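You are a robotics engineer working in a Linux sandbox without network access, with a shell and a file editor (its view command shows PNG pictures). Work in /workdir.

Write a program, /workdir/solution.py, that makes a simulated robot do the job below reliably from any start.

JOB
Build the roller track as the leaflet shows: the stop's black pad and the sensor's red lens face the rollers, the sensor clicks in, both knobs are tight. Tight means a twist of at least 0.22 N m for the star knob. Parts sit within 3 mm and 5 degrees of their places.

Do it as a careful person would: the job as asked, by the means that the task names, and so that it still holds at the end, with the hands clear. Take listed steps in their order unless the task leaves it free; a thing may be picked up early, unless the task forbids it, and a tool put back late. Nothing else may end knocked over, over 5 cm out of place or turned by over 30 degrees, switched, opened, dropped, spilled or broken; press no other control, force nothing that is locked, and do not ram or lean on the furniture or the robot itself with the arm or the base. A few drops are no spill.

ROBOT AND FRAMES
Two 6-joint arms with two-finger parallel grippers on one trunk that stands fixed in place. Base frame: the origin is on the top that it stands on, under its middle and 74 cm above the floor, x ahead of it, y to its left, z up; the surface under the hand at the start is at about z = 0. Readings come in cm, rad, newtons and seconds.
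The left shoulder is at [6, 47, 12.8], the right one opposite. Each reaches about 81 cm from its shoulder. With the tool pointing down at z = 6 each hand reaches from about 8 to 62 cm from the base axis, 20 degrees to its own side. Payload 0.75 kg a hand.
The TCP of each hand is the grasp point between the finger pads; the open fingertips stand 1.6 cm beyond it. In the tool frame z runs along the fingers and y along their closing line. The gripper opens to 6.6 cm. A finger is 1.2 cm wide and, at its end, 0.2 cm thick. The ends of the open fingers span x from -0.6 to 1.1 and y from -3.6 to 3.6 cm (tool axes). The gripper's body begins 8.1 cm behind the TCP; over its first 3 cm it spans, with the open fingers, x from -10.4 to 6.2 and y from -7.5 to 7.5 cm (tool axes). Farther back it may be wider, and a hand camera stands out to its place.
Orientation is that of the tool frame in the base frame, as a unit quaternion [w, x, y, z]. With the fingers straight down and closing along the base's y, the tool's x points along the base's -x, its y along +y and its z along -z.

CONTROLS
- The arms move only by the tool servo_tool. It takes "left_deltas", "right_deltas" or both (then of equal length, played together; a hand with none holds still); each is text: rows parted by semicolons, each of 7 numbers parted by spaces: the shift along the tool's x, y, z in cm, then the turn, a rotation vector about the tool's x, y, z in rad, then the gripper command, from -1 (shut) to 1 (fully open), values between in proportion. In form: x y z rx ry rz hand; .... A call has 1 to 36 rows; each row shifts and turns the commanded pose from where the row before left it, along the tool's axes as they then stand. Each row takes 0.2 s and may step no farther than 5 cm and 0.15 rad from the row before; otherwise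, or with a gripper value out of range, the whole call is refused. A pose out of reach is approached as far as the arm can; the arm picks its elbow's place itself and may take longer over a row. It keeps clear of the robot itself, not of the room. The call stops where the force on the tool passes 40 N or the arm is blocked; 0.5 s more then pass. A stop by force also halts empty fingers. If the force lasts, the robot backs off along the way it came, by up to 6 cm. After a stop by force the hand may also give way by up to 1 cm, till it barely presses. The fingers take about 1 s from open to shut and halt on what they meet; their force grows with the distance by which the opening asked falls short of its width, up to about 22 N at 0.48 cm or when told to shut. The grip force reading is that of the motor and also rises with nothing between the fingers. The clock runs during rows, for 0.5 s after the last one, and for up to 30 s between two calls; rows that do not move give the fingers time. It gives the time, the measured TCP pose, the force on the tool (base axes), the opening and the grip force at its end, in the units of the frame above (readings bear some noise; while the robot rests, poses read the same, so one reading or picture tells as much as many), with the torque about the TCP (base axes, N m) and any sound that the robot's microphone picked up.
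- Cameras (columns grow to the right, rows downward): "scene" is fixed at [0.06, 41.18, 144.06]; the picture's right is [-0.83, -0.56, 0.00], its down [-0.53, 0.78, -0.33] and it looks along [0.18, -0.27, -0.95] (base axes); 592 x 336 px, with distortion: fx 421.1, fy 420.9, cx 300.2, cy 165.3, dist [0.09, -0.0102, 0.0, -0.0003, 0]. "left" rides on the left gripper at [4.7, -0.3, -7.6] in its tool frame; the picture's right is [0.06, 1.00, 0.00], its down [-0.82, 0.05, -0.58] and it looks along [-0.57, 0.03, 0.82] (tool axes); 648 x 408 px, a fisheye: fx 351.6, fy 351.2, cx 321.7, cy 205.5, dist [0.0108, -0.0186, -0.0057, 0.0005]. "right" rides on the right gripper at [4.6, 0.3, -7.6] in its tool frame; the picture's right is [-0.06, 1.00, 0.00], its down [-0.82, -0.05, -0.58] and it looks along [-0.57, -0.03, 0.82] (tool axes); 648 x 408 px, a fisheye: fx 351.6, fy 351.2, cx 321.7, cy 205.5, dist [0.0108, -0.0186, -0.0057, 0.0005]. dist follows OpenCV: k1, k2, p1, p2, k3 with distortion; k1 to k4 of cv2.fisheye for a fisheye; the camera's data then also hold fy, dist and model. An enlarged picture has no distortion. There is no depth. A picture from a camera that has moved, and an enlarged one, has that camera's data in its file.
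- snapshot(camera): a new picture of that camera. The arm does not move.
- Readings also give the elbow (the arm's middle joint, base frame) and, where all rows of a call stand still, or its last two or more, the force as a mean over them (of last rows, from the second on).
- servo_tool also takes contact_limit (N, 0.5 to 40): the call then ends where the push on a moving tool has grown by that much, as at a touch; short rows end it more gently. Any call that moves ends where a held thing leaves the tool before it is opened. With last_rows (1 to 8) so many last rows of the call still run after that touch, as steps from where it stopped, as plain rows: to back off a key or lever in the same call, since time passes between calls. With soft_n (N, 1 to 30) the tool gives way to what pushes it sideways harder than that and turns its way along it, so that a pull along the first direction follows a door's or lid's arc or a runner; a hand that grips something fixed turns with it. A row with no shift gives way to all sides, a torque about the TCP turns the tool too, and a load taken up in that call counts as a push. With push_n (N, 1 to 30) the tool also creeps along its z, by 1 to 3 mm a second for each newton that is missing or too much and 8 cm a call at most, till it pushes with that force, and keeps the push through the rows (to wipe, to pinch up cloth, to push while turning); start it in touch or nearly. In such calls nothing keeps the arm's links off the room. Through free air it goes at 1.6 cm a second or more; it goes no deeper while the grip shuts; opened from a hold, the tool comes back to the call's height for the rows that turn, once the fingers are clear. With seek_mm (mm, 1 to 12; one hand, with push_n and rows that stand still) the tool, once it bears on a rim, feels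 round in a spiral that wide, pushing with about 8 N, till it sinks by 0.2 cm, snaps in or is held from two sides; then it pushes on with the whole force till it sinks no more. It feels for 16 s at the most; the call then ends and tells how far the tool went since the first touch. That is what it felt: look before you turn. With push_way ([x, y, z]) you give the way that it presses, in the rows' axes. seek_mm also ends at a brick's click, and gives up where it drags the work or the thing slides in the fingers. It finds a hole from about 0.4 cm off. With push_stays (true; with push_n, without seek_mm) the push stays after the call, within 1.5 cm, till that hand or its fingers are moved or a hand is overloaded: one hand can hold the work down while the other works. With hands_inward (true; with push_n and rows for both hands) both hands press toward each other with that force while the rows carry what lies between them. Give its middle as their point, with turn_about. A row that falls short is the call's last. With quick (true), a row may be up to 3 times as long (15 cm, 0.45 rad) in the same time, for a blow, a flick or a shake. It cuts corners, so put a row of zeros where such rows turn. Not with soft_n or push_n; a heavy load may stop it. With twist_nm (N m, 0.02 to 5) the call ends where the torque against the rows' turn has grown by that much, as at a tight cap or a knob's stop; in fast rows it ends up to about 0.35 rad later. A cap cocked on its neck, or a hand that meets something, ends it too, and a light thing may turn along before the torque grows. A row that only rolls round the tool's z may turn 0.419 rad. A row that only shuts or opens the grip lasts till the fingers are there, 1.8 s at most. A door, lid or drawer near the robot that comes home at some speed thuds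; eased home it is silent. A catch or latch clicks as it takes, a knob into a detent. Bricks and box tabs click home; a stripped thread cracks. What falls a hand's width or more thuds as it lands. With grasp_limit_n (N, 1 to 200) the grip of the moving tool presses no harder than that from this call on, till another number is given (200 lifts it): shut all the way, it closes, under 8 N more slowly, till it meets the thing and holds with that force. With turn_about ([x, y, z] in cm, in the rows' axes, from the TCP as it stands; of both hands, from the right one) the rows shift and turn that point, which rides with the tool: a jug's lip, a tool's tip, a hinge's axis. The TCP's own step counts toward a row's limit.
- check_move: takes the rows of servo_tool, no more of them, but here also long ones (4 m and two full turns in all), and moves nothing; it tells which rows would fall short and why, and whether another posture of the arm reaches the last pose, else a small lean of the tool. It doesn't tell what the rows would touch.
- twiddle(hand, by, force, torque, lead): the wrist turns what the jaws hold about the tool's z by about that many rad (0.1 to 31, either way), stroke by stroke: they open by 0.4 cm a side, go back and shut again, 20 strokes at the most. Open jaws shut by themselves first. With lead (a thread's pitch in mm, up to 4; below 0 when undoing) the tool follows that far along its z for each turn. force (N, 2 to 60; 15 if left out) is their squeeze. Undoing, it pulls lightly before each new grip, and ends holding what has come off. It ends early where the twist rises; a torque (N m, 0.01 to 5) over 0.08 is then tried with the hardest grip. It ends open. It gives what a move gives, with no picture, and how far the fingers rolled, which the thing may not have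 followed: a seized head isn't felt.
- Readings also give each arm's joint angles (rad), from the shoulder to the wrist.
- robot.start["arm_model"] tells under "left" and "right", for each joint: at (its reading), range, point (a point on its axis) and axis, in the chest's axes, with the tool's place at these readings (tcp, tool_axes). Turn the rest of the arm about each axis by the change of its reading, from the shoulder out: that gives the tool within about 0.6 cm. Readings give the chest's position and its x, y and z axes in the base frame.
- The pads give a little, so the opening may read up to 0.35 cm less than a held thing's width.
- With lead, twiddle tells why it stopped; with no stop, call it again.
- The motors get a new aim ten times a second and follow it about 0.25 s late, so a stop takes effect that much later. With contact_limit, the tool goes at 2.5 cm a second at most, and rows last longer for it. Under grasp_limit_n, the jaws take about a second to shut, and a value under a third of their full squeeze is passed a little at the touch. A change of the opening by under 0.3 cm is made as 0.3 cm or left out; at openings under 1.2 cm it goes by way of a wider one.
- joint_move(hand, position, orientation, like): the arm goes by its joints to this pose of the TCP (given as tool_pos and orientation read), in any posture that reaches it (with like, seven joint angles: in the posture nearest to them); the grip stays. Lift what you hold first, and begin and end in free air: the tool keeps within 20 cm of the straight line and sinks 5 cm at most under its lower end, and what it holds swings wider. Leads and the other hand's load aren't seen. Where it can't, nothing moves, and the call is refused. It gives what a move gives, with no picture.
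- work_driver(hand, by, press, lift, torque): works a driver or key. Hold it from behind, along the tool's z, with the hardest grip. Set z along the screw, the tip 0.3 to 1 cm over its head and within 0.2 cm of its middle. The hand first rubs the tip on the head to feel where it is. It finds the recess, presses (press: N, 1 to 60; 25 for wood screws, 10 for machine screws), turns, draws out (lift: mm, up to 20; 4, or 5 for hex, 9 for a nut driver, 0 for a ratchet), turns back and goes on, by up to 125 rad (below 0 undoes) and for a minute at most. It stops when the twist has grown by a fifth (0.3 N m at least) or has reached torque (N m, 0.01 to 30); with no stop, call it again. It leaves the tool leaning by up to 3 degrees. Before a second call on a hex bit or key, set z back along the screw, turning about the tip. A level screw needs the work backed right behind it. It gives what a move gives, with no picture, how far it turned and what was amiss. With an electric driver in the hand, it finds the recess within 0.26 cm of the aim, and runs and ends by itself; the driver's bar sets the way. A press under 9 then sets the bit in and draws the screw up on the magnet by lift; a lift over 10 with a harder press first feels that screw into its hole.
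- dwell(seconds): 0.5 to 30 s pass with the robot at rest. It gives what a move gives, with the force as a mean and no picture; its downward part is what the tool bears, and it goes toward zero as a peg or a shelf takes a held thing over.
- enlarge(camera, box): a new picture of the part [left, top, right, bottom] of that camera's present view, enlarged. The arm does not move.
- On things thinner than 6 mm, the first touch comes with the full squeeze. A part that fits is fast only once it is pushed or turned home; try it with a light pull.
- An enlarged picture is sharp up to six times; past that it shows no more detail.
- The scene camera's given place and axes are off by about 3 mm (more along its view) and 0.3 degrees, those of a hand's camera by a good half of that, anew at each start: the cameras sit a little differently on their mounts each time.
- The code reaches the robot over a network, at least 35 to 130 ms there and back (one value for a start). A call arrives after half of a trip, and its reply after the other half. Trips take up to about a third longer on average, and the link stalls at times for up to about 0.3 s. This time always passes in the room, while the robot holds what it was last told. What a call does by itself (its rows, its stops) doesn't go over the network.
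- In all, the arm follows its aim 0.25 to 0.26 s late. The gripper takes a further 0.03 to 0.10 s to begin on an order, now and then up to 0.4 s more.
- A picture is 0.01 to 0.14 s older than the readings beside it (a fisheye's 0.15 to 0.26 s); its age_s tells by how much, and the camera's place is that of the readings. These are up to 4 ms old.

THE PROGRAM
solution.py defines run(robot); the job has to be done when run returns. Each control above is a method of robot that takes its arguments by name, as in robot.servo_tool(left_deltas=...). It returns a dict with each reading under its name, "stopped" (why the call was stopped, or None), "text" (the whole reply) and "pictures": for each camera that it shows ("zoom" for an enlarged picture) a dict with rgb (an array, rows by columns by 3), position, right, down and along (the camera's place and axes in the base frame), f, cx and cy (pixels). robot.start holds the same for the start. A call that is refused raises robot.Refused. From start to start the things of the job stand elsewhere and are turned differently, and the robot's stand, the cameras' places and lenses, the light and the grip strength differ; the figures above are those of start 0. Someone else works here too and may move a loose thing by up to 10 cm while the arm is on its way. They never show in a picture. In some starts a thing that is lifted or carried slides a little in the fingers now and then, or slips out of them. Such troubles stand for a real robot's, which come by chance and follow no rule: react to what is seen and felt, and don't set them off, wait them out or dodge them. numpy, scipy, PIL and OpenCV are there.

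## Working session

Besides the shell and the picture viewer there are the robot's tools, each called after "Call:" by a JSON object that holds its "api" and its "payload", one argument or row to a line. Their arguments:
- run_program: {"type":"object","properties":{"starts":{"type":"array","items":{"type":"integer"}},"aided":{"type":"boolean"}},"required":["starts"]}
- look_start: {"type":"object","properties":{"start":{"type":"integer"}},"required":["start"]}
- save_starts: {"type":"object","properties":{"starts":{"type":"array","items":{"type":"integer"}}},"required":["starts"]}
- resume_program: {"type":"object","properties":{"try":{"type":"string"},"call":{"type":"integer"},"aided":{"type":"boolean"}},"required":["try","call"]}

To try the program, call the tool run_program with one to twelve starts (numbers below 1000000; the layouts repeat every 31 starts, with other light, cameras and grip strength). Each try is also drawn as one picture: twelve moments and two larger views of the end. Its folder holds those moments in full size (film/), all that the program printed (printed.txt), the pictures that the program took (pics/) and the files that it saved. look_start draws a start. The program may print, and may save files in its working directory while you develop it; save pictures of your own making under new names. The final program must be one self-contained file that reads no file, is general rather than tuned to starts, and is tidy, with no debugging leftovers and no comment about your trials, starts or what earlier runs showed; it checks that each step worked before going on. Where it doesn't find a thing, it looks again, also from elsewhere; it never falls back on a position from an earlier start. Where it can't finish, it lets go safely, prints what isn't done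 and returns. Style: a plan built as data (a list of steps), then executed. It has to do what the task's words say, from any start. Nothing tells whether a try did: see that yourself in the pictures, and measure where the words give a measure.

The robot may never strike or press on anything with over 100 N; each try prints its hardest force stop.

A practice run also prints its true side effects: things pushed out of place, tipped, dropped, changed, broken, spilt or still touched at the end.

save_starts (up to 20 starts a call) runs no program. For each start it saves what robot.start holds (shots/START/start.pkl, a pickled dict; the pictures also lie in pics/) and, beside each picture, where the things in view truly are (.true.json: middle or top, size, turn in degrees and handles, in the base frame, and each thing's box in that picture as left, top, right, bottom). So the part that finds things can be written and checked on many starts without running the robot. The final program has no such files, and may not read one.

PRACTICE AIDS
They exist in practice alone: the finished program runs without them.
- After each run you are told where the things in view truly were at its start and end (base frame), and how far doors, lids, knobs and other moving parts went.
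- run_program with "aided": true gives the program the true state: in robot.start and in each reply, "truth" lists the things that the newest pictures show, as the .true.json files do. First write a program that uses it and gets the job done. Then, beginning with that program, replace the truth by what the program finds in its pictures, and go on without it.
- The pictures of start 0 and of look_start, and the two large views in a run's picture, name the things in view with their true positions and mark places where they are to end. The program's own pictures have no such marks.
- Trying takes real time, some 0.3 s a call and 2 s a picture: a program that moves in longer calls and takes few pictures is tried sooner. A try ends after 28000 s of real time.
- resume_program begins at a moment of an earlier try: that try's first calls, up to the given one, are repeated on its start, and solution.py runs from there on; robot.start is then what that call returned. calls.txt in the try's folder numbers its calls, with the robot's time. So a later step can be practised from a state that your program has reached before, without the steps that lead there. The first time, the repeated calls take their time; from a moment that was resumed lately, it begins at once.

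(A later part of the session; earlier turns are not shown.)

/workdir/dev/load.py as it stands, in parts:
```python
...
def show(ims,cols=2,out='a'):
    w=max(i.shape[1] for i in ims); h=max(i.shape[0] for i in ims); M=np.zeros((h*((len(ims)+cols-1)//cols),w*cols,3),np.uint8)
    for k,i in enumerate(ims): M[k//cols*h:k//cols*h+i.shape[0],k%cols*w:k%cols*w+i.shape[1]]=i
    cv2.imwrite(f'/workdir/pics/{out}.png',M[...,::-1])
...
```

Call:
{"api": "run_program", "payload": {
  "starts": [2,3,4,5,6,7,8,9,11,12,13,15]
}}

```text
start 2: the program ran to its end; ended at 20 s after 12 calls; force stops 0; side effects: none; picture: runs/008_start2/film.png
truly, at the start (base frame, cm): track frame middle [29.1, 2.5, 3.2], turned -89.0 degrees; steel roller middle [32.1, 35.8, 2.2], turned -85.0 degrees; steel roller middle [28.3, -23.0, 2.2], turned -96.0 degrees; steel roller middle [33.1, 24.6, 2.2], turned -85.0 degrees; steel roller middle [27.3, -34.1, 2.2], turned -96.0 degrees; brake roller middle [32.6, 30.2, 2.2], turned -85.0 degrees; brake roller middle [27.8, -28.5, 2.2], turned -96.0 degrees; end stop middle [38.6, -41.2, 2.5], turned 92.0 degrees; guide rail middle [50.8, 29.0, 0.8], turned -84.0 degrees; guide rail middle [48.7, -12.4, 0.8], turned -98.0 degrees; star knob middle [34.7, 47.3, 1.3], turned 57.0 degrees; star knob middle [60.6, 30.1, 1.3], turned -120.0 degrees; photo sensor middle [47.8, -35.2, 1.0], turned 100.0 degrees; roller cradle middle [27.8, -28.6, 1.3], turned -96.0 degrees; roller cradle middle [32.6, 30.1, 1.3], turned -85.0 degrees; leaflet middle [67.7, 1.2, 13.3], turned -89.0 degrees
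truly, at the end (base frame, cm): track frame middle [29.1, 2.5, 3.2], turned -89.0 degrees; steel roller middle [32.1, 35.8, 2.2], turned -85.0 degrees; steel roller middle [28.3, -23.0, 2.2], turned -96.0 degrees; steel roller middle [33.1, 24.6, 2.2], turned -85.0 degrees; steel roller middle [27.3, -34.1, 2.2], turned -96.0 degrees; brake roller middle [32.6, 30.2, 2.2], turned -85.0 degrees; brake roller middle [27.8, -28.5, 2.2], turned -96.0 degrees; end stop middle [38.6, -41.2, 2.5], turned 92.0 degrees; guide rail middle [50.8, 29.0, 0.8], turned -84.0 degrees; guide rail middle [48.7, -12.4, 0.8], turned -98.0 degrees; star knob middle [34.7, 47.3, 1.3], turned 57.0 degrees; star knob middle [60.6, 30.1, 1.3], turned -120.0 degrees; photo sensor middle [47.8, -35.2, 1.0], turned 100.0 degrees; roller cradle middle [27.8, -28.6, 1.3], turned -96.0 degrees; roller cradle middle [32.6, 30.1, 1.3], turned -85.0 degrees; leaflet middle [67.7, 1.2, 13.3], turned -89.0 degrees

start 3: the program ran to its end; ended at 20 s after 12 calls; force stops 0; side effects: none; picture: runs/008_start3/film.png
truly, at the start (base frame, cm): track frame middle [33.4, 2.1, 3.2], turned -91.0 degrees; steel roller middle [36.9, 36.5, 2.2], turned -96.0 degrees; steel roller middle [31.7, -19.2, 2.2], turned -88.0 degrees; steel roller middle [35.8, 25.3, 2.2], turned -96.0 degrees; steel roller middle [32.1, -30.4, 2.2], turned -88.0 degrees; brake roller middle [36.4, 30.9, 2.2], turned -96.0 degrees; brake roller middle [31.9, -24.8, 2.2], turned -88.0 degrees; end stop middle [34.6, -47.3, 2.5], turned -83.0 degrees; guide rail middle [54.3, 26.2, 0.8], turned -85.0 degrees; guide rail middle [54.5, -7.2, 0.8], turned -95.0 degrees; star knob middle [37.5,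 51.8, 1.3], turned -20.0 degrees; star knob middle [62.7, 37.5, 1.3], turned 93.0 degrees; photo sensor middle [56.2, -29.4, 1.0], turned 133.0 degrees; roller cradle middle [31.9, -24.9, 1.3], turned -88.0 degrees; roller cradle middle [36.3, 30.8, 1.3], turned -96.0 degrees; leaflet middle [68.7, -2.6, 13.3], turned -92.0 degrees
truly, at the end (base frame, cm): track frame middle [33.4, 2.1, 3.2], turned -91.0 degrees; steel roller middle [36.9, 36.5, 2.2], turned -96.0 degrees; steel roller middle [31.7, -19.2, 2.2], turned -88.0 degrees; steel roller middle [35.8, 25.3, 2.2], turned -96.0 degrees; steel roller middle [32.1, -30.4, 2.2], turned -88.0 degrees; brake roller middle [36.4, 30.9, 2.2], turned -96.0 degrees; brake roller middle [31.9, -24.8, 2.2], turned -88.0 degrees; end stop middle [34.6, -47.3, 2.5], turned -83.0 degrees; guide rail middle [54.3, 26.2, 0.8], turned -85.0 degrees; guide rail middle [54.5, -7.2, 0.8], turned -95.0 degrees; star knob middle [37.5, 51.8, 1.3], turned -20.0 degrees; star knob middle [62.7, 37.5, 1.3], turned 93.0 degrees; photo sensor middle [56.2, -29.4, 1.0], turned 133.0 degrees; roller cradle middle [31.9, -24.9, 1.3], turned -88.0 degrees; roller cradle middle [36.3, 30.8, 1.3], turned -96.0 degrees; leaflet middle [68.7, -2.6, 13.3], turned -92.0 degrees

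start 4: the program ran to its end; ended at 20 s after 12 calls; force stops 0; side effects: none; picture: runs/008_start4/film.png
truly, at the start (base frame, cm): track frame middle [27.4, -6.7, 3.2], turned -162.0 degrees; steel roller middle [23.0, 27.3, 2.2], turned -90.0 degrees; steel roller middle [35.2, -31.7, 2.2], turned -83.0 degrees; steel roller middle [22.9, 16.1, 2.2], turned -90.0 degrees; steel roller middle [36.5, -42.9, 2.2], turned -83.0 degrees; brake roller middle [22.9, 21.7, 2.2], turned -90.0 degrees; brake roller middle [35.8, -37.3, 2.2], turned -83.0 degrees; end stop middle [30.6, -55.2, 2.5], turned 78.0 degrees; guide rail middle [54.0, 15.2, 0.8], turned -86.0 degrees; guide rail middle [53.3, -24.8, 0.8], turned -85.0 degrees; star knob middle [48.6, 42.8, 1.3], turned 67.0 degrees; star knob middle [38.5, 41.8, 1.3], turned 121.0 degrees; photo sensor middle [64.5, -35.4, 1.0], turned -84.0 degrees; roller cradle middle [35.8, -37.4, 1.3], turned -83.0 degrees; roller cradle middle [22.9, 21.6, 1.3], turned -90.0 degrees
truly, at the end (base frame, cm): track frame middle [27.4, -6.7, 3.2], turned -162.0 degrees; steel roller middle [23.0, 27.3, 2.2], turned -90.0 degrees; steel roller middle [35.2, -31.7, 2.2], turned -83.0 degrees; steel roller middle [22.9, 16.1, 2.2], turned -90.0 degrees; steel roller middle [36.5, -42.9, 2.2], turned -83.0 degrees; brake roller middle [22.9, 21.7, 2.2], turned -90.0 degrees; brake roller middle [35.8, -37.3, 2.2], turned -83.0 degrees; end stop middle [30.6, -55.2, 2.5], turned 78.0 degrees; guide rail middle [54.0, 15.2, 0.8], turned -86.0 degrees; guide rail middle [53.3, -24.8, 0.8], turned -85.0 degrees; star knob middle [48.6, 42.8, 1.3], turned 67.0 degrees; star knob middle [38.5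, 41.8, 1.3], turned 121.0 degrees; photo sensor middle [64.5, -35.4, 1.0], turned -84.0 degrees; roller cradle middle [35.8, -37.4, 1.3], turned -83.0 degrees; roller cradle middle [22.9, 21.6, 1.3], turned -90.0 degrees; leaflet middle [68.6, -6.4, 13.3], turned -93.0 degrees

start 5: the program ran to its end; ended at 20 s after 12 calls; force stops 0; side effects: none; picture: runs/008_start5/film.png
truly, at the start (base frame, cm): track frame middle [32.1, -6.9, 3.2], turned -94.0 degrees; steel roller middle [35.9, 27.9, 2.2], turned -88.0 degrees; steel roller middle [33.4, -29.2, 2.2], turned -87.0 degrees; steel roller middle [36.4, 16.7, 2.2], turned -88.0 degrees; steel roller middle [34.1, -40.4, 2.2], turned -87.0 degrees; brake roller middle [36.1, 22.3, 2.2], turned -88.0 degrees; brake roller middle [33.7, -34.8, 2.2], turned -87.0 degrees; end stop middle [29.1, -57.7, 2.5], turned 78.0 degrees; guide rail middle [54.4, 11.1, 0.8], turned -91.0 degrees; guide rail middle [50.8, -25.8, 0.8], turned -89.0 degrees; star knob middle [36.4, 36.2, 1.3], turned -118.0 degrees; star knob middle [17.7, 33.9, 1.3], turned -91.0 degrees; photo sensor middle [64.3, -34.5, 1.0], turned 50.0 degrees; roller cradle middle [33.7, -34.9, 1.3], turned -87.0 degrees; roller cradle middle [36.1, 22.2, 1.3], turned -88.0 degrees; leaflet middle [67.9, 3.6, 13.3], turned -93.0 degrees
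truly, at the end (base frame, cm): track frame middle [32.1, -6.9, 3.2], turned -94.0 degrees; steel roller middle [35.9, 27.9, 2.2], turned -88.0 degrees; steel roller middle [33.4, -29.2, 2.2], turned -87.0 degrees; steel roller middle [36.4, 16.7, 2.2], turned -88.0 degrees; steel roller middle [34.1, -40.4, 2.2], turned -87.0 degrees; brake roller middle [36.1, 22.3, 2.2], turned -88.0 degrees; brake roller middle [33.7, -34.8, 2.2], turned -87.0 degrees; end stop middle [29.1, -57.7, 2.5], turned 78.0 degrees; guide rail middle [54.4, 11.1, 0.8], turned -91.0 degrees; guide rail middle [50.8, -25.8, 0.8], turned -89.0 degrees; star knob middle [36.4, 36.2, 1.3], turned -118.0 degrees; star knob middle [17.7, 33.9, 1.3], turned -91.0 degrees; photo sensor middle [64.3, -34.5, 1.0], turned 50.0 degrees; roller cradle middle [33.7, -34.9, 1.3], turned -87.0 degrees; roller cradle middle [36.1, 22.2, 1.3], turned -88.0 degrees; leaflet middle [67.9, 3.6, 13.3], turned -93.0 degrees

start 6: the program ran to its end; ended at 20 s after 12 calls; force stops 0; side effects: none; picture: runs/008_start6/film.png
truly, at the start (base frame, cm): track frame middle [29.2, 8.7, 3.2], turned -10.0 degrees; steel roller middle [36.5, 43.8, 2.2], turned -96.0 degrees; steel roller middle [30.5, -13.4, 2.2], turned -93.0 degrees; steel roller middle [35.4, 32.6, 2.2], turned -96.0 degrees; steel roller middle [29.8, -24.6, 2.2], turned -93.0 degrees; brake roller middle [36.0, 38.2, 2.2], turned -96.0 degrees; brake roller middle [30.2, -19.0, 2.2], turned -93.0 degrees; end stop middle [27.5, -34.6, 2.5], turned -92.0 degrees; guide rail middle [52.5, 34.4, 0.8], turned 92.0 degrees; guide rail middle [52.3, 0.5, 0.8], turned -97.0 degrees; star knob middle [42.5, 51.2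, 1.3], turned -10.0 degrees; star knob middle [59.4, 41.3, 1.3], turned -104.0 degrees; photo sensor middle [51.2, -36.5, 1.0], turned 14.0 degrees; roller cradle middle [30.2, -19.0, 1.3], turned -93.0 degrees; roller cradle middle [36.0, 38.1, 1.3], turned -96.0 degrees; leaflet middle [67.0, 11.9, 13.3], turned -92.0 degrees
truly, at the end (base frame, cm): track frame middle [29.2, 8.7, 3.2], turned -10.0 degrees; steel roller middle [36.5, 43.8, 2.2], turned -96.0 degrees; steel roller middle [30.5, -13.4, 2.2], turned -93.0 degrees; steel roller middle [35.4, 32.6, 2.2], turned -96.0 degrees; steel roller middle [29.8, -24.6, 2.2], turned -93.0 degrees; brake roller middle [36.0, 38.2, 2.2], turned -96.0 degrees; brake roller middle [30.2, -19.0, 2.2], turned -93.0 degrees; end stop middle [27.5, -34.6, 2.5], turned -92.0 degrees; guide rail middle [52.5, 34.4, 0.8], turned 92.0 degrees; guide rail middle [52.3, 0.5, 0.8], turned -97.0 degrees; star knob middle [42.5, 51.2, 1.3], turned -10.0 degrees; star knob middle [59.4, 41.3, 1.3], turned -104.0 degrees; photo sensor middle [51.2, -36.5, 1.0], turned 14.0 degrees; leaflet middle [67.0, 11.9, 13.3], turned -92.0 degrees; roller cradle middle [36.0, 38.1, 1.3], turned -96.0 degrees; roller cradle middle [30.2, -19.0, 1.3], turned -93.0 degrees

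start 7: the program ran to its end; ended at 20 s after 12 calls; force stops 0; side effects: none; picture: runs/008_start7/film.png
truly, at the start (base frame, cm): track frame middle [31.2, -8.2, 3.2], turned -89.0 degrees; steel roller middle [38.3, 30.3, 2.2], turned -92.0 degrees; steel roller middle [34.5, -29.8, 2.2], turned -90.0 degrees; steel roller middle [38.0, 19.1, 2.2], turned -92.0 degrees; steel roller middle [34.5, -41.0, 2.2], turned -90.0 degrees; brake roller middle [38.1, 24.7, 2.2], turned -92.0 degrees; brake roller middle [34.5, -35.4, 2.2], turned -90.0 degrees; end stop middle [38.2, -56.8, 2.5], turned -67.0 degrees; guide rail middle [53.8, 11.3, 0.8], turned -89.0 degrees; guide rail middle [53.3, -22.7, 0.8], turned 99.0 degrees; star knob middle [34.7, 38.1, 1.3], turned -103.0 degrees; star knob middle [41.6, 43.0, 1.3], turned -134.0 degrees; photo sensor middle [60.7, -38.0, 1.0], turned -3.0 degrees; roller cradle middle [38.1, 24.7, 1.3], turned -92.0 degrees; roller cradle middle [34.5, -35.5, 1.3], turned -90.0 degrees
truly, at the end (base frame, cm): track frame middle [31.2, -8.2, 3.2], turned -89.0 degrees; steel roller middle [38.3, 30.3, 2.2], turned -92.0 degrees; steel roller middle [34.5, -29.8, 2.2], turned -90.0 degrees; steel roller middle [38.0, 19.1, 2.2], turned -92.0 degrees; steel roller middle [34.5, -41.0, 2.2], turned -90.0 degrees; brake roller middle [38.1, 24.7, 2.2], turned -92.0 degrees; brake roller middle [34.5, -35.4, 2.2], turned -90.0 degrees; end stop middle [38.2, -56.8, 2.5], turned -67.0 degrees; guide rail middle [53.8, 11.3, 0.8], turned -89.0 degrees; guide rail middle [53.3, -22.7, 0.8], turned 99.0 degrees; star knob middle [34.7, 38.1, 1.3], turned -103.0 degrees; star knob middle [41.6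, 43.0, 1.3], turned -134.0 degrees; photo sensor middle [60.7, -38.0, 1.0], turned -3.0 degrees; roller cradle middle [34.5, -35.5, 1.3], turned -90.0 degrees; roller cradle middle [38.1, 24.7, 1.3], turned -92.0 degrees; leaflet middle [68.9, -7.0, 13.3], turned -90.0 degrees

start 8: the program ran to its end; ended at 20 s after 12 calls; force stops 0; side effects: none; picture: runs/008_start8/film.png
truly, at the start (base frame, cm): track frame middle [35.6, 3.7, 3.2], turned -88.0 degrees; steel roller middle [31.6, 37.4, 2.2], turned -87.0 degrees; steel roller middle [24.5, -22.5, 2.2], turned -91.0 degrees; steel roller middle [32.1, 26.2, 2.2], turned -87.0 degrees; steel roller middle [24.4, -33.7, 2.2], turned -91.0 degrees; brake roller middle [31.9, 31.8, 2.2], turned -87.0 degrees; brake roller middle [24.5, -28.1, 2.2], turned -91.0 degrees; end stop middle [41.6, -48.2, 2.5], turned -68.0 degrees; guide rail middle [53.4, 23.8, 0.8], turned -93.0 degrees; guide rail middle [54.0, -6.5, 0.8], turned -95.0 degrees; star knob middle [21.5, 45.5, 1.3], turned -108.0 degrees; star knob middle [43.5, 50.5, 1.3], turned -91.0 degrees; photo sensor middle [61.4, -27.5, 1.0], turned -147.0 degrees; roller cradle middle [24.5, -28.2, 1.3], turned -91.0 degrees; roller cradle middle [31.9, 31.7, 1.3], turned -87.0 degrees; leaflet middle [68.4, 6.1, 13.3], turned -91.0 degrees
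truly, at the end (base frame, cm): track frame middle [35.6, 3.7, 3.2], turned -88.0 degrees; steel roller middle [31.6, 37.4, 2.2], turned -87.0 degrees; steel roller middle [24.5, -22.5, 2.2], turned -91.0 degrees; steel roller middle [32.1, 26.2, 2.2], turned -87.0 degrees; steel roller middle [24.4, -33.7, 2.2], turned -91.0 degrees; brake roller middle [31.9, 31.8, 2.2], turned -87.0 degrees; brake roller middle [24.5, -28.1, 2.2], turned -91.0 degrees; end stop middle [41.6, -48.2, 2.5], turned -68.0 degrees; guide rail middle [53.4, 23.8, 0.8], turned -93.0 degrees; guide rail middle [54.0, -6.5, 0.8], turned -95.0 degrees; star knob middle [21.5, 45.5, 1.3], turned -108.0 degrees; star knob middle [43.5, 50.5, 1.3], turned -91.0 degrees; photo sensor middle [61.4, -27.5, 1.0], turned -147.0 degrees; roller cradle middle [24.5, -28.2, 1.3], turned -91.0 degrees; roller cradle middle [31.9, 31.7, 1.3], turned -87.0 degrees; leaflet middle [68.4, 6.1, 13.3], turned -91.0 degrees

start 9: the program ran to its end; ended at 20 s after 12 calls; force stops 0; side effects: none; picture: runs/008_start9/film.png
truly, at the start (base frame, cm): track frame middle [33.3, 5.3, 3.2], turned -90.0 degrees; steel roller middle [30.6, 40.2, 2.2], turned -90.0 degrees; steel roller middle [32.7, -19.5, 2.2], turned -88.0 degrees; steel roller middle [30.7, 29.0, 2.2], turned -90.0 degrees; steel roller middle [33.1, -30.7, 2.2], turned -88.0 degrees; brake roller middle [30.7, 34.6, 2.2], turned -90.0 degrees; brake roller middle [32.9, -25.1, 2.2], turned -88.0 degrees; end stop middle [28.4, -45.1, 2.5], turned -125.0 degrees; guide rail middle [58.1, 36.2, 0.8], turned -112.0 degrees; guide rail middle [51.6, 1.0, 0.8], turned -87.0 degrees; star knob middle [35.0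, 50.0, 1.3], turned 17.0 degrees; star knob middle [44.9, 47.6, 1.3], turned 176.0 degrees; photo sensor middle [51.3, -24.3, 1.0], turned -151.0 degrees; roller cradle middle [32.9, -25.1, 1.3], turned -88.0 degrees; roller cradle middle [30.7, 34.6, 1.3], turned -90.0 degrees; leaflet middle [68.8, 0.0, 13.3], turned -88.0 degrees
truly, at the end (base frame, cm): track frame middle [33.3, 5.3, 3.2], turned -90.0 degrees; steel roller middle [30.6, 40.2, 2.2], turned -90.0 degrees; steel roller middle [32.7, -19.5, 2.2], turned -88.0 degrees; steel roller middle [30.7, 29.0, 2.2], turned -90.0 degrees; steel roller middle [33.1, -30.7, 2.2], turned -88.0 degrees; brake roller middle [30.7, 34.6, 2.2], turned -90.0 degrees; brake roller middle [32.9, -25.1, 2.2], turned -88.0 degrees; end stop middle [28.4, -45.1, 2.5], turned -125.0 degrees; guide rail middle [58.1, 36.2, 0.8], turned -112.0 degrees; guide rail middle [51.6, 1.0, 0.8], turned -87.0 degrees; star knob middle [35.0, 50.0, 1.3], turned 17.0 degrees; star knob middle [44.9, 47.6, 1.3], turned 176.0 degrees; photo sensor middle [51.3, -24.3, 1.0], turned -151.0 degrees; roller cradle middle [32.9, -25.1, 1.3], turned -88.0 degrees; roller cradle middle [30.7, 34.6, 1.3], turned -90.0 degrees; leaflet middle [68.8, 0.0, 13.3], turned -88.0 degrees

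start 11: the program ran to its end; ended at 20 s after 12 calls; force stops 0; side effects: none; picture: runs/008_start11/film.png
truly, at the start (base frame, cm): track frame middle [28.1, -6.9, 3.2], turned -83.0 degrees; steel roller middle [29.5, 27.2, 2.2], turned -90.0 degrees; steel roller middle [32.7, -34.2, 2.2], turned -89.0 degrees; steel roller middle [29.5, 16.0, 2.2], turned -90.0 degrees; steel roller middle [32.9, -45.4, 2.2], turned -89.0 degrees; brake roller middle [29.5, 21.6, 2.2], turned -90.0 degrees; brake roller middle [32.8, -39.8, 2.2], turned -89.0 degrees; end stop middle [38.9, -59.5, 2.5], turned 105.0 degrees; guide rail middle [48.9, 34.4, 0.8], turned -80.0 degrees; guide rail middle [49.9, -19.5, 0.8], turned -100.0 degrees; star knob middle [27.2, 38.5, 1.3], turned -33.0 degrees; star knob middle [31.4, 46.8, 1.3], turned 0.0 degrees; photo sensor middle [51.7, -39.3, 1.0], turned 30.0 degrees; roller cradle middle [29.5, 21.5, 1.3], turned -90.0 degrees; roller cradle middle [32.8, -39.8, 1.3], turned -89.0 degrees; leaflet middle [63.9, -7.0, 13.3], turned -90.0 degrees
truly, at the end (base frame, cm): track frame middle [28.1, -6.9, 3.2], turned -83.0 degrees; steel roller middle [29.5, 27.2, 2.2], turned -90.0 degrees; steel roller middle [32.7, -34.2, 2.2], turned -89.0 degrees; steel roller middle [29.5, 16.0, 2.2], turned -90.0 degrees; steel roller middle [32.9, -45.4, 2.2], turned -89.0 degrees; brake roller middle [29.5, 21.6, 2.2], turned -90.0 degrees; brake roller middle [32.8, -39.8, 2.2], turned -89.0 degrees; end stop middle [38.9, -59.5, 2.5], turned 105.0 degrees; guide rail middle [48.9, 34.4, 0.8], turned -80.0 degrees; guide rail middle [49.9, -19.5, 0.8], turned -100.0 degrees; star knob middle [31.4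, 46.8, 1.3], turned 0.0 degrees; photo sensor middle [51.7, -39.3, 1.0], turned 30.0 degrees; roller cradle middle [32.8, -39.8, 1.3], turned -89.0 degrees; roller cradle middle [29.5, 21.5, 1.3], turned -90.0 degrees; leaflet middle [63.9, -7.0, 13.3], turned -90.0 degrees

start 12: the program ran to its end; ended at 20 s after 12 calls; force stops 0; side effects: none; picture: runs/008_start12/film.png
truly, at the start (base frame, cm): track frame middle [26.1, -8.4, 3.2], turned -5.0 degrees; steel roller middle [27.9, 26.9, 2.2], turned -86.0 degrees; steel roller middle [32.4, -29.7, 2.2], turned -82.0 degrees; steel roller middle [28.7, 15.8, 2.2], turned -86.0 degrees; steel roller middle [34.0, -40.8, 2.2], turned -82.0 degrees; brake roller middle [28.3, 21.4, 2.2], turned -86.0 degrees; brake roller middle [33.2, -35.3, 2.2], turned -82.0 degrees; end stop middle [30.0, -51.0, 2.5], turned -74.0 degrees; guide rail middle [51.2, 11.7, 0.8], turned -73.0 degrees; guide rail middle [55.7, -19.2, 0.8], turned -88.0 degrees; star knob middle [25.0, 40.6, 1.3], turned 118.0 degrees; star knob middle [43.8, 34.4, 1.3], turned 25.0 degrees; photo sensor middle [53.7, -43.6, 1.0], turned 22.0 degrees; roller cradle middle [33.2, -35.3, 1.3], turned -82.0 degrees; roller cradle middle [28.3, 21.3, 1.3], turned -86.0 degrees; leaflet middle [69.2, -11.5, 13.3], turned -90.0 degrees
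truly, at the end (base frame, cm): track frame middle [26.1, -8.4, 3.2], turned -5.0 degrees; steel roller middle [27.9, 26.9, 2.2], turned -86.0 degrees; steel roller middle [32.4, -29.7, 2.2], turned -82.0 degrees; steel roller middle [28.7, 15.8, 2.2], turned -86.0 degrees; steel roller middle [34.0, -40.8, 2.2], turned -82.0 degrees; brake roller middle [28.3, 21.4, 2.2], turned -86.0 degrees; brake roller middle [33.2, -35.3, 2.2], turned -82.0 degrees; end stop middle [30.0, -51.0, 2.5], turned -74.0 degrees; guide rail middle [51.2, 11.7, 0.8], turned -73.0 degrees; guide rail middle [55.7, -19.2, 0.8], turned -88.0 degrees; star knob middle [25.0, 40.6, 1.3], turned 118.0 degrees; star knob middle [43.8, 34.4, 1.3], turned 25.0 degrees; photo sensor middle [53.7, -43.6, 1.0], turned 22.0 degrees; roller cradle middle [33.2, -35.3, 1.3], turned -82.0 degrees; roller cradle middle [28.3, 21.3, 1.3], turned -86.0 degrees; leaflet middle [69.2, -11.5, 13.3], turned -90.0 degrees

start 13: the program ran to its end; ended at 20 s after 12 calls; force stops 0; side effects: none; picture: runs/008_start13/film.png
truly, at the start (base frame, cm): track frame middle [28.2, -3.0, 3.2], turned -174.0 degrees; steel roller middle [33.0, 31.4, 2.2], turned -96.0 degrees; steel roller middle [29.0, -24.8, 2.2], turned -94.0 degrees; steel roller middle [31.8, 20.3, 2.2], turned -96.0 degrees; steel roller middle [28.3, -36.0, 2.2], turned -94.0 degrees; brake roller middle [32.4, 25.9, 2.2], turned -96.0 degrees; brake roller middle [28.7, -30.4, 2.2], turned -94.0 degrees; end stop middle [40.7, -54.0, 2.5], turned -121.0 degrees; guide rail middle [53.9, 23.7, 0.8], turned -80.0 degrees; guide rail middle [52.0, -6.2, 0.8], turned -78.0 degrees; star knob middle [43.2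, 47.4, 1.3], turned -120.0 degrees; star knob middle [28.5, 47.2, 1.3], turned -37.0 degrees; photo sensor middle [64.3, -31.1, 1.0], turned -50.0 degrees; roller cradle middle [28.7, -30.5, 1.3], turned -94.0 degrees; roller cradle middle [32.4, 25.8, 1.3], turned -96.0 degrees; leaflet middle [69.3, -3.3, 13.3], turned -89.0 degrees
truly, at the end (base frame, cm): track frame middle [28.2, -3.0, 3.2], turned -174.0 degrees; steel roller middle [33.0, 31.4, 2.2], turned -96.0 degrees; steel roller middle [29.0, -24.8, 2.2], turned -94.0 degrees; steel roller middle [31.8, 20.3, 2.2], turned -96.0 degrees; steel roller middle [28.3, -36.0, 2.2], turned -94.0 degrees; brake roller middle [32.4, 25.9, 2.2], turned -96.0 degrees; brake roller middle [28.7, -30.4, 2.2], turned -94.0 degrees; end stop middle [40.7, -54.0, 2.5], turned -121.0 degrees; guide rail middle [53.9, 23.7, 0.8], turned -80.0 degrees; guide rail middle [52.0, -6.2, 0.8], turned -78.0 degrees; star knob middle [28.5, 47.2, 1.3], turned -37.0 degrees; photo sensor middle [64.3, -31.1, 1.0], turned -50.0 degrees; roller cradle middle [28.7, -30.5, 1.3], turned -94.0 degrees; roller cradle middle [32.4, 25.8, 1.3], turned -96.0 degrees; leaflet middle [69.3, -3.3, 13.3], turned -89.0 degrees

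start 15: the program ran to its end; ended at 21 s after 12 calls; force stops 0; side effects: none; picture: runs/008_start15/film.png
truly, at the start (base frame, cm): track frame middle [23.4, -5.2, 3.2], turned -91.0 degrees; steel roller middle [26.6, 30.7, 2.2], turned -95.0 degrees; steel roller middle [35.7, -27.8, 2.2], turned -93.0 degrees; steel roller middle [25.7, 19.5, 2.2], turned -95.0 degrees; steel roller middle [35.1, -39.0, 2.2], turned -93.0 degrees; brake roller middle [26.2, 25.1, 2.2], turned -95.0 degrees; brake roller middle [35.4, -33.4, 2.2], turned -93.0 degrees; end stop middle [29.7, -56.1, 2.5], turned -19.0 degrees; guide rail middle [56.0, 29.4, 0.8], turned -112.0 degrees; guide rail middle [59.7, -48.1, 0.8], turned -81.0 degrees; star knob middle [19.8, 41.0, 1.3], turned -73.0 degrees; star knob middle [40.3, 38.0, 1.3], turned -1.0 degrees; photo sensor middle [45.3, -50.1, 1.0], turned -90.0 degrees; roller cradle middle [26.2, 25.1, 1.3], turned -95.0 degrees; roller cradle middle [35.4, -33.5, 1.3], turned -93.0 degrees
truly, at the end (base frame, cm): track frame middle [23.4, -5.2, 3.2], turned -91.0 degrees; steel roller middle [26.6, 30.7, 2.2], turned -95.0 degrees; steel roller middle [35.7, -27.8, 2.2], turned -93.0 degrees; steel roller middle [25.7, 19.5, 2.2], turned -95.0 degrees; steel roller middle [35.1, -39.0, 2.2], turned -93.0 degrees; brake roller middle [26.2, 25.1, 2.2], turned -95.0 degrees; brake roller middle [35.4, -33.4, 2.2], turned -93.0 degrees; end stop middle [29.7, -56.1, 2.5], turned -19.0 degrees; guide rail middle [56.0, 29.4, 0.8], turned -112.0 degrees; guide rail middle [59.7, -48.1, 0.8], turned -81.0 degrees; star knob middle [40.3, 38.0, 1.3], turned -1.0 degrees; photo sensor middle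 [45.3, -50.1, 1.0], turned -90.0 degrees; roller cradle middle [35.4, -33.5, 1.3], turned -93.0 degrees; roller cradle middle [26.2, 25.1, 1.3], turned -95.0 degrees; leaflet middle [65.0, -8.1, 13.3], turned -93.0 degrees
```

```bash
cd /workdir; python3 - <<'EOF'
exec(open('/workdir/dev/load.py').read())
ims=[];sc=[]
for st in (2,3,4,5,6,7,8,9,11,12,13,15):
    L=pickle.load(open(f'runs/008_start{st}/log.pkl','rb'))
    ims.append(cv2.resize(L[-1][2]['pictures']['zoom']['rgb'][::-1,::-1],None,fx=.6,fy=.6,interpolation=cv2.INTER_AREA))
    sc.append(cv2.resize(L[2][2]['pictures']['scene']['rgb'],None,fx=.85,fy=.85,interpolation=cv2.INTER_AREA))
show(ims,4); show(sc,3,'b')
EOF
```

```text
(no output)
```

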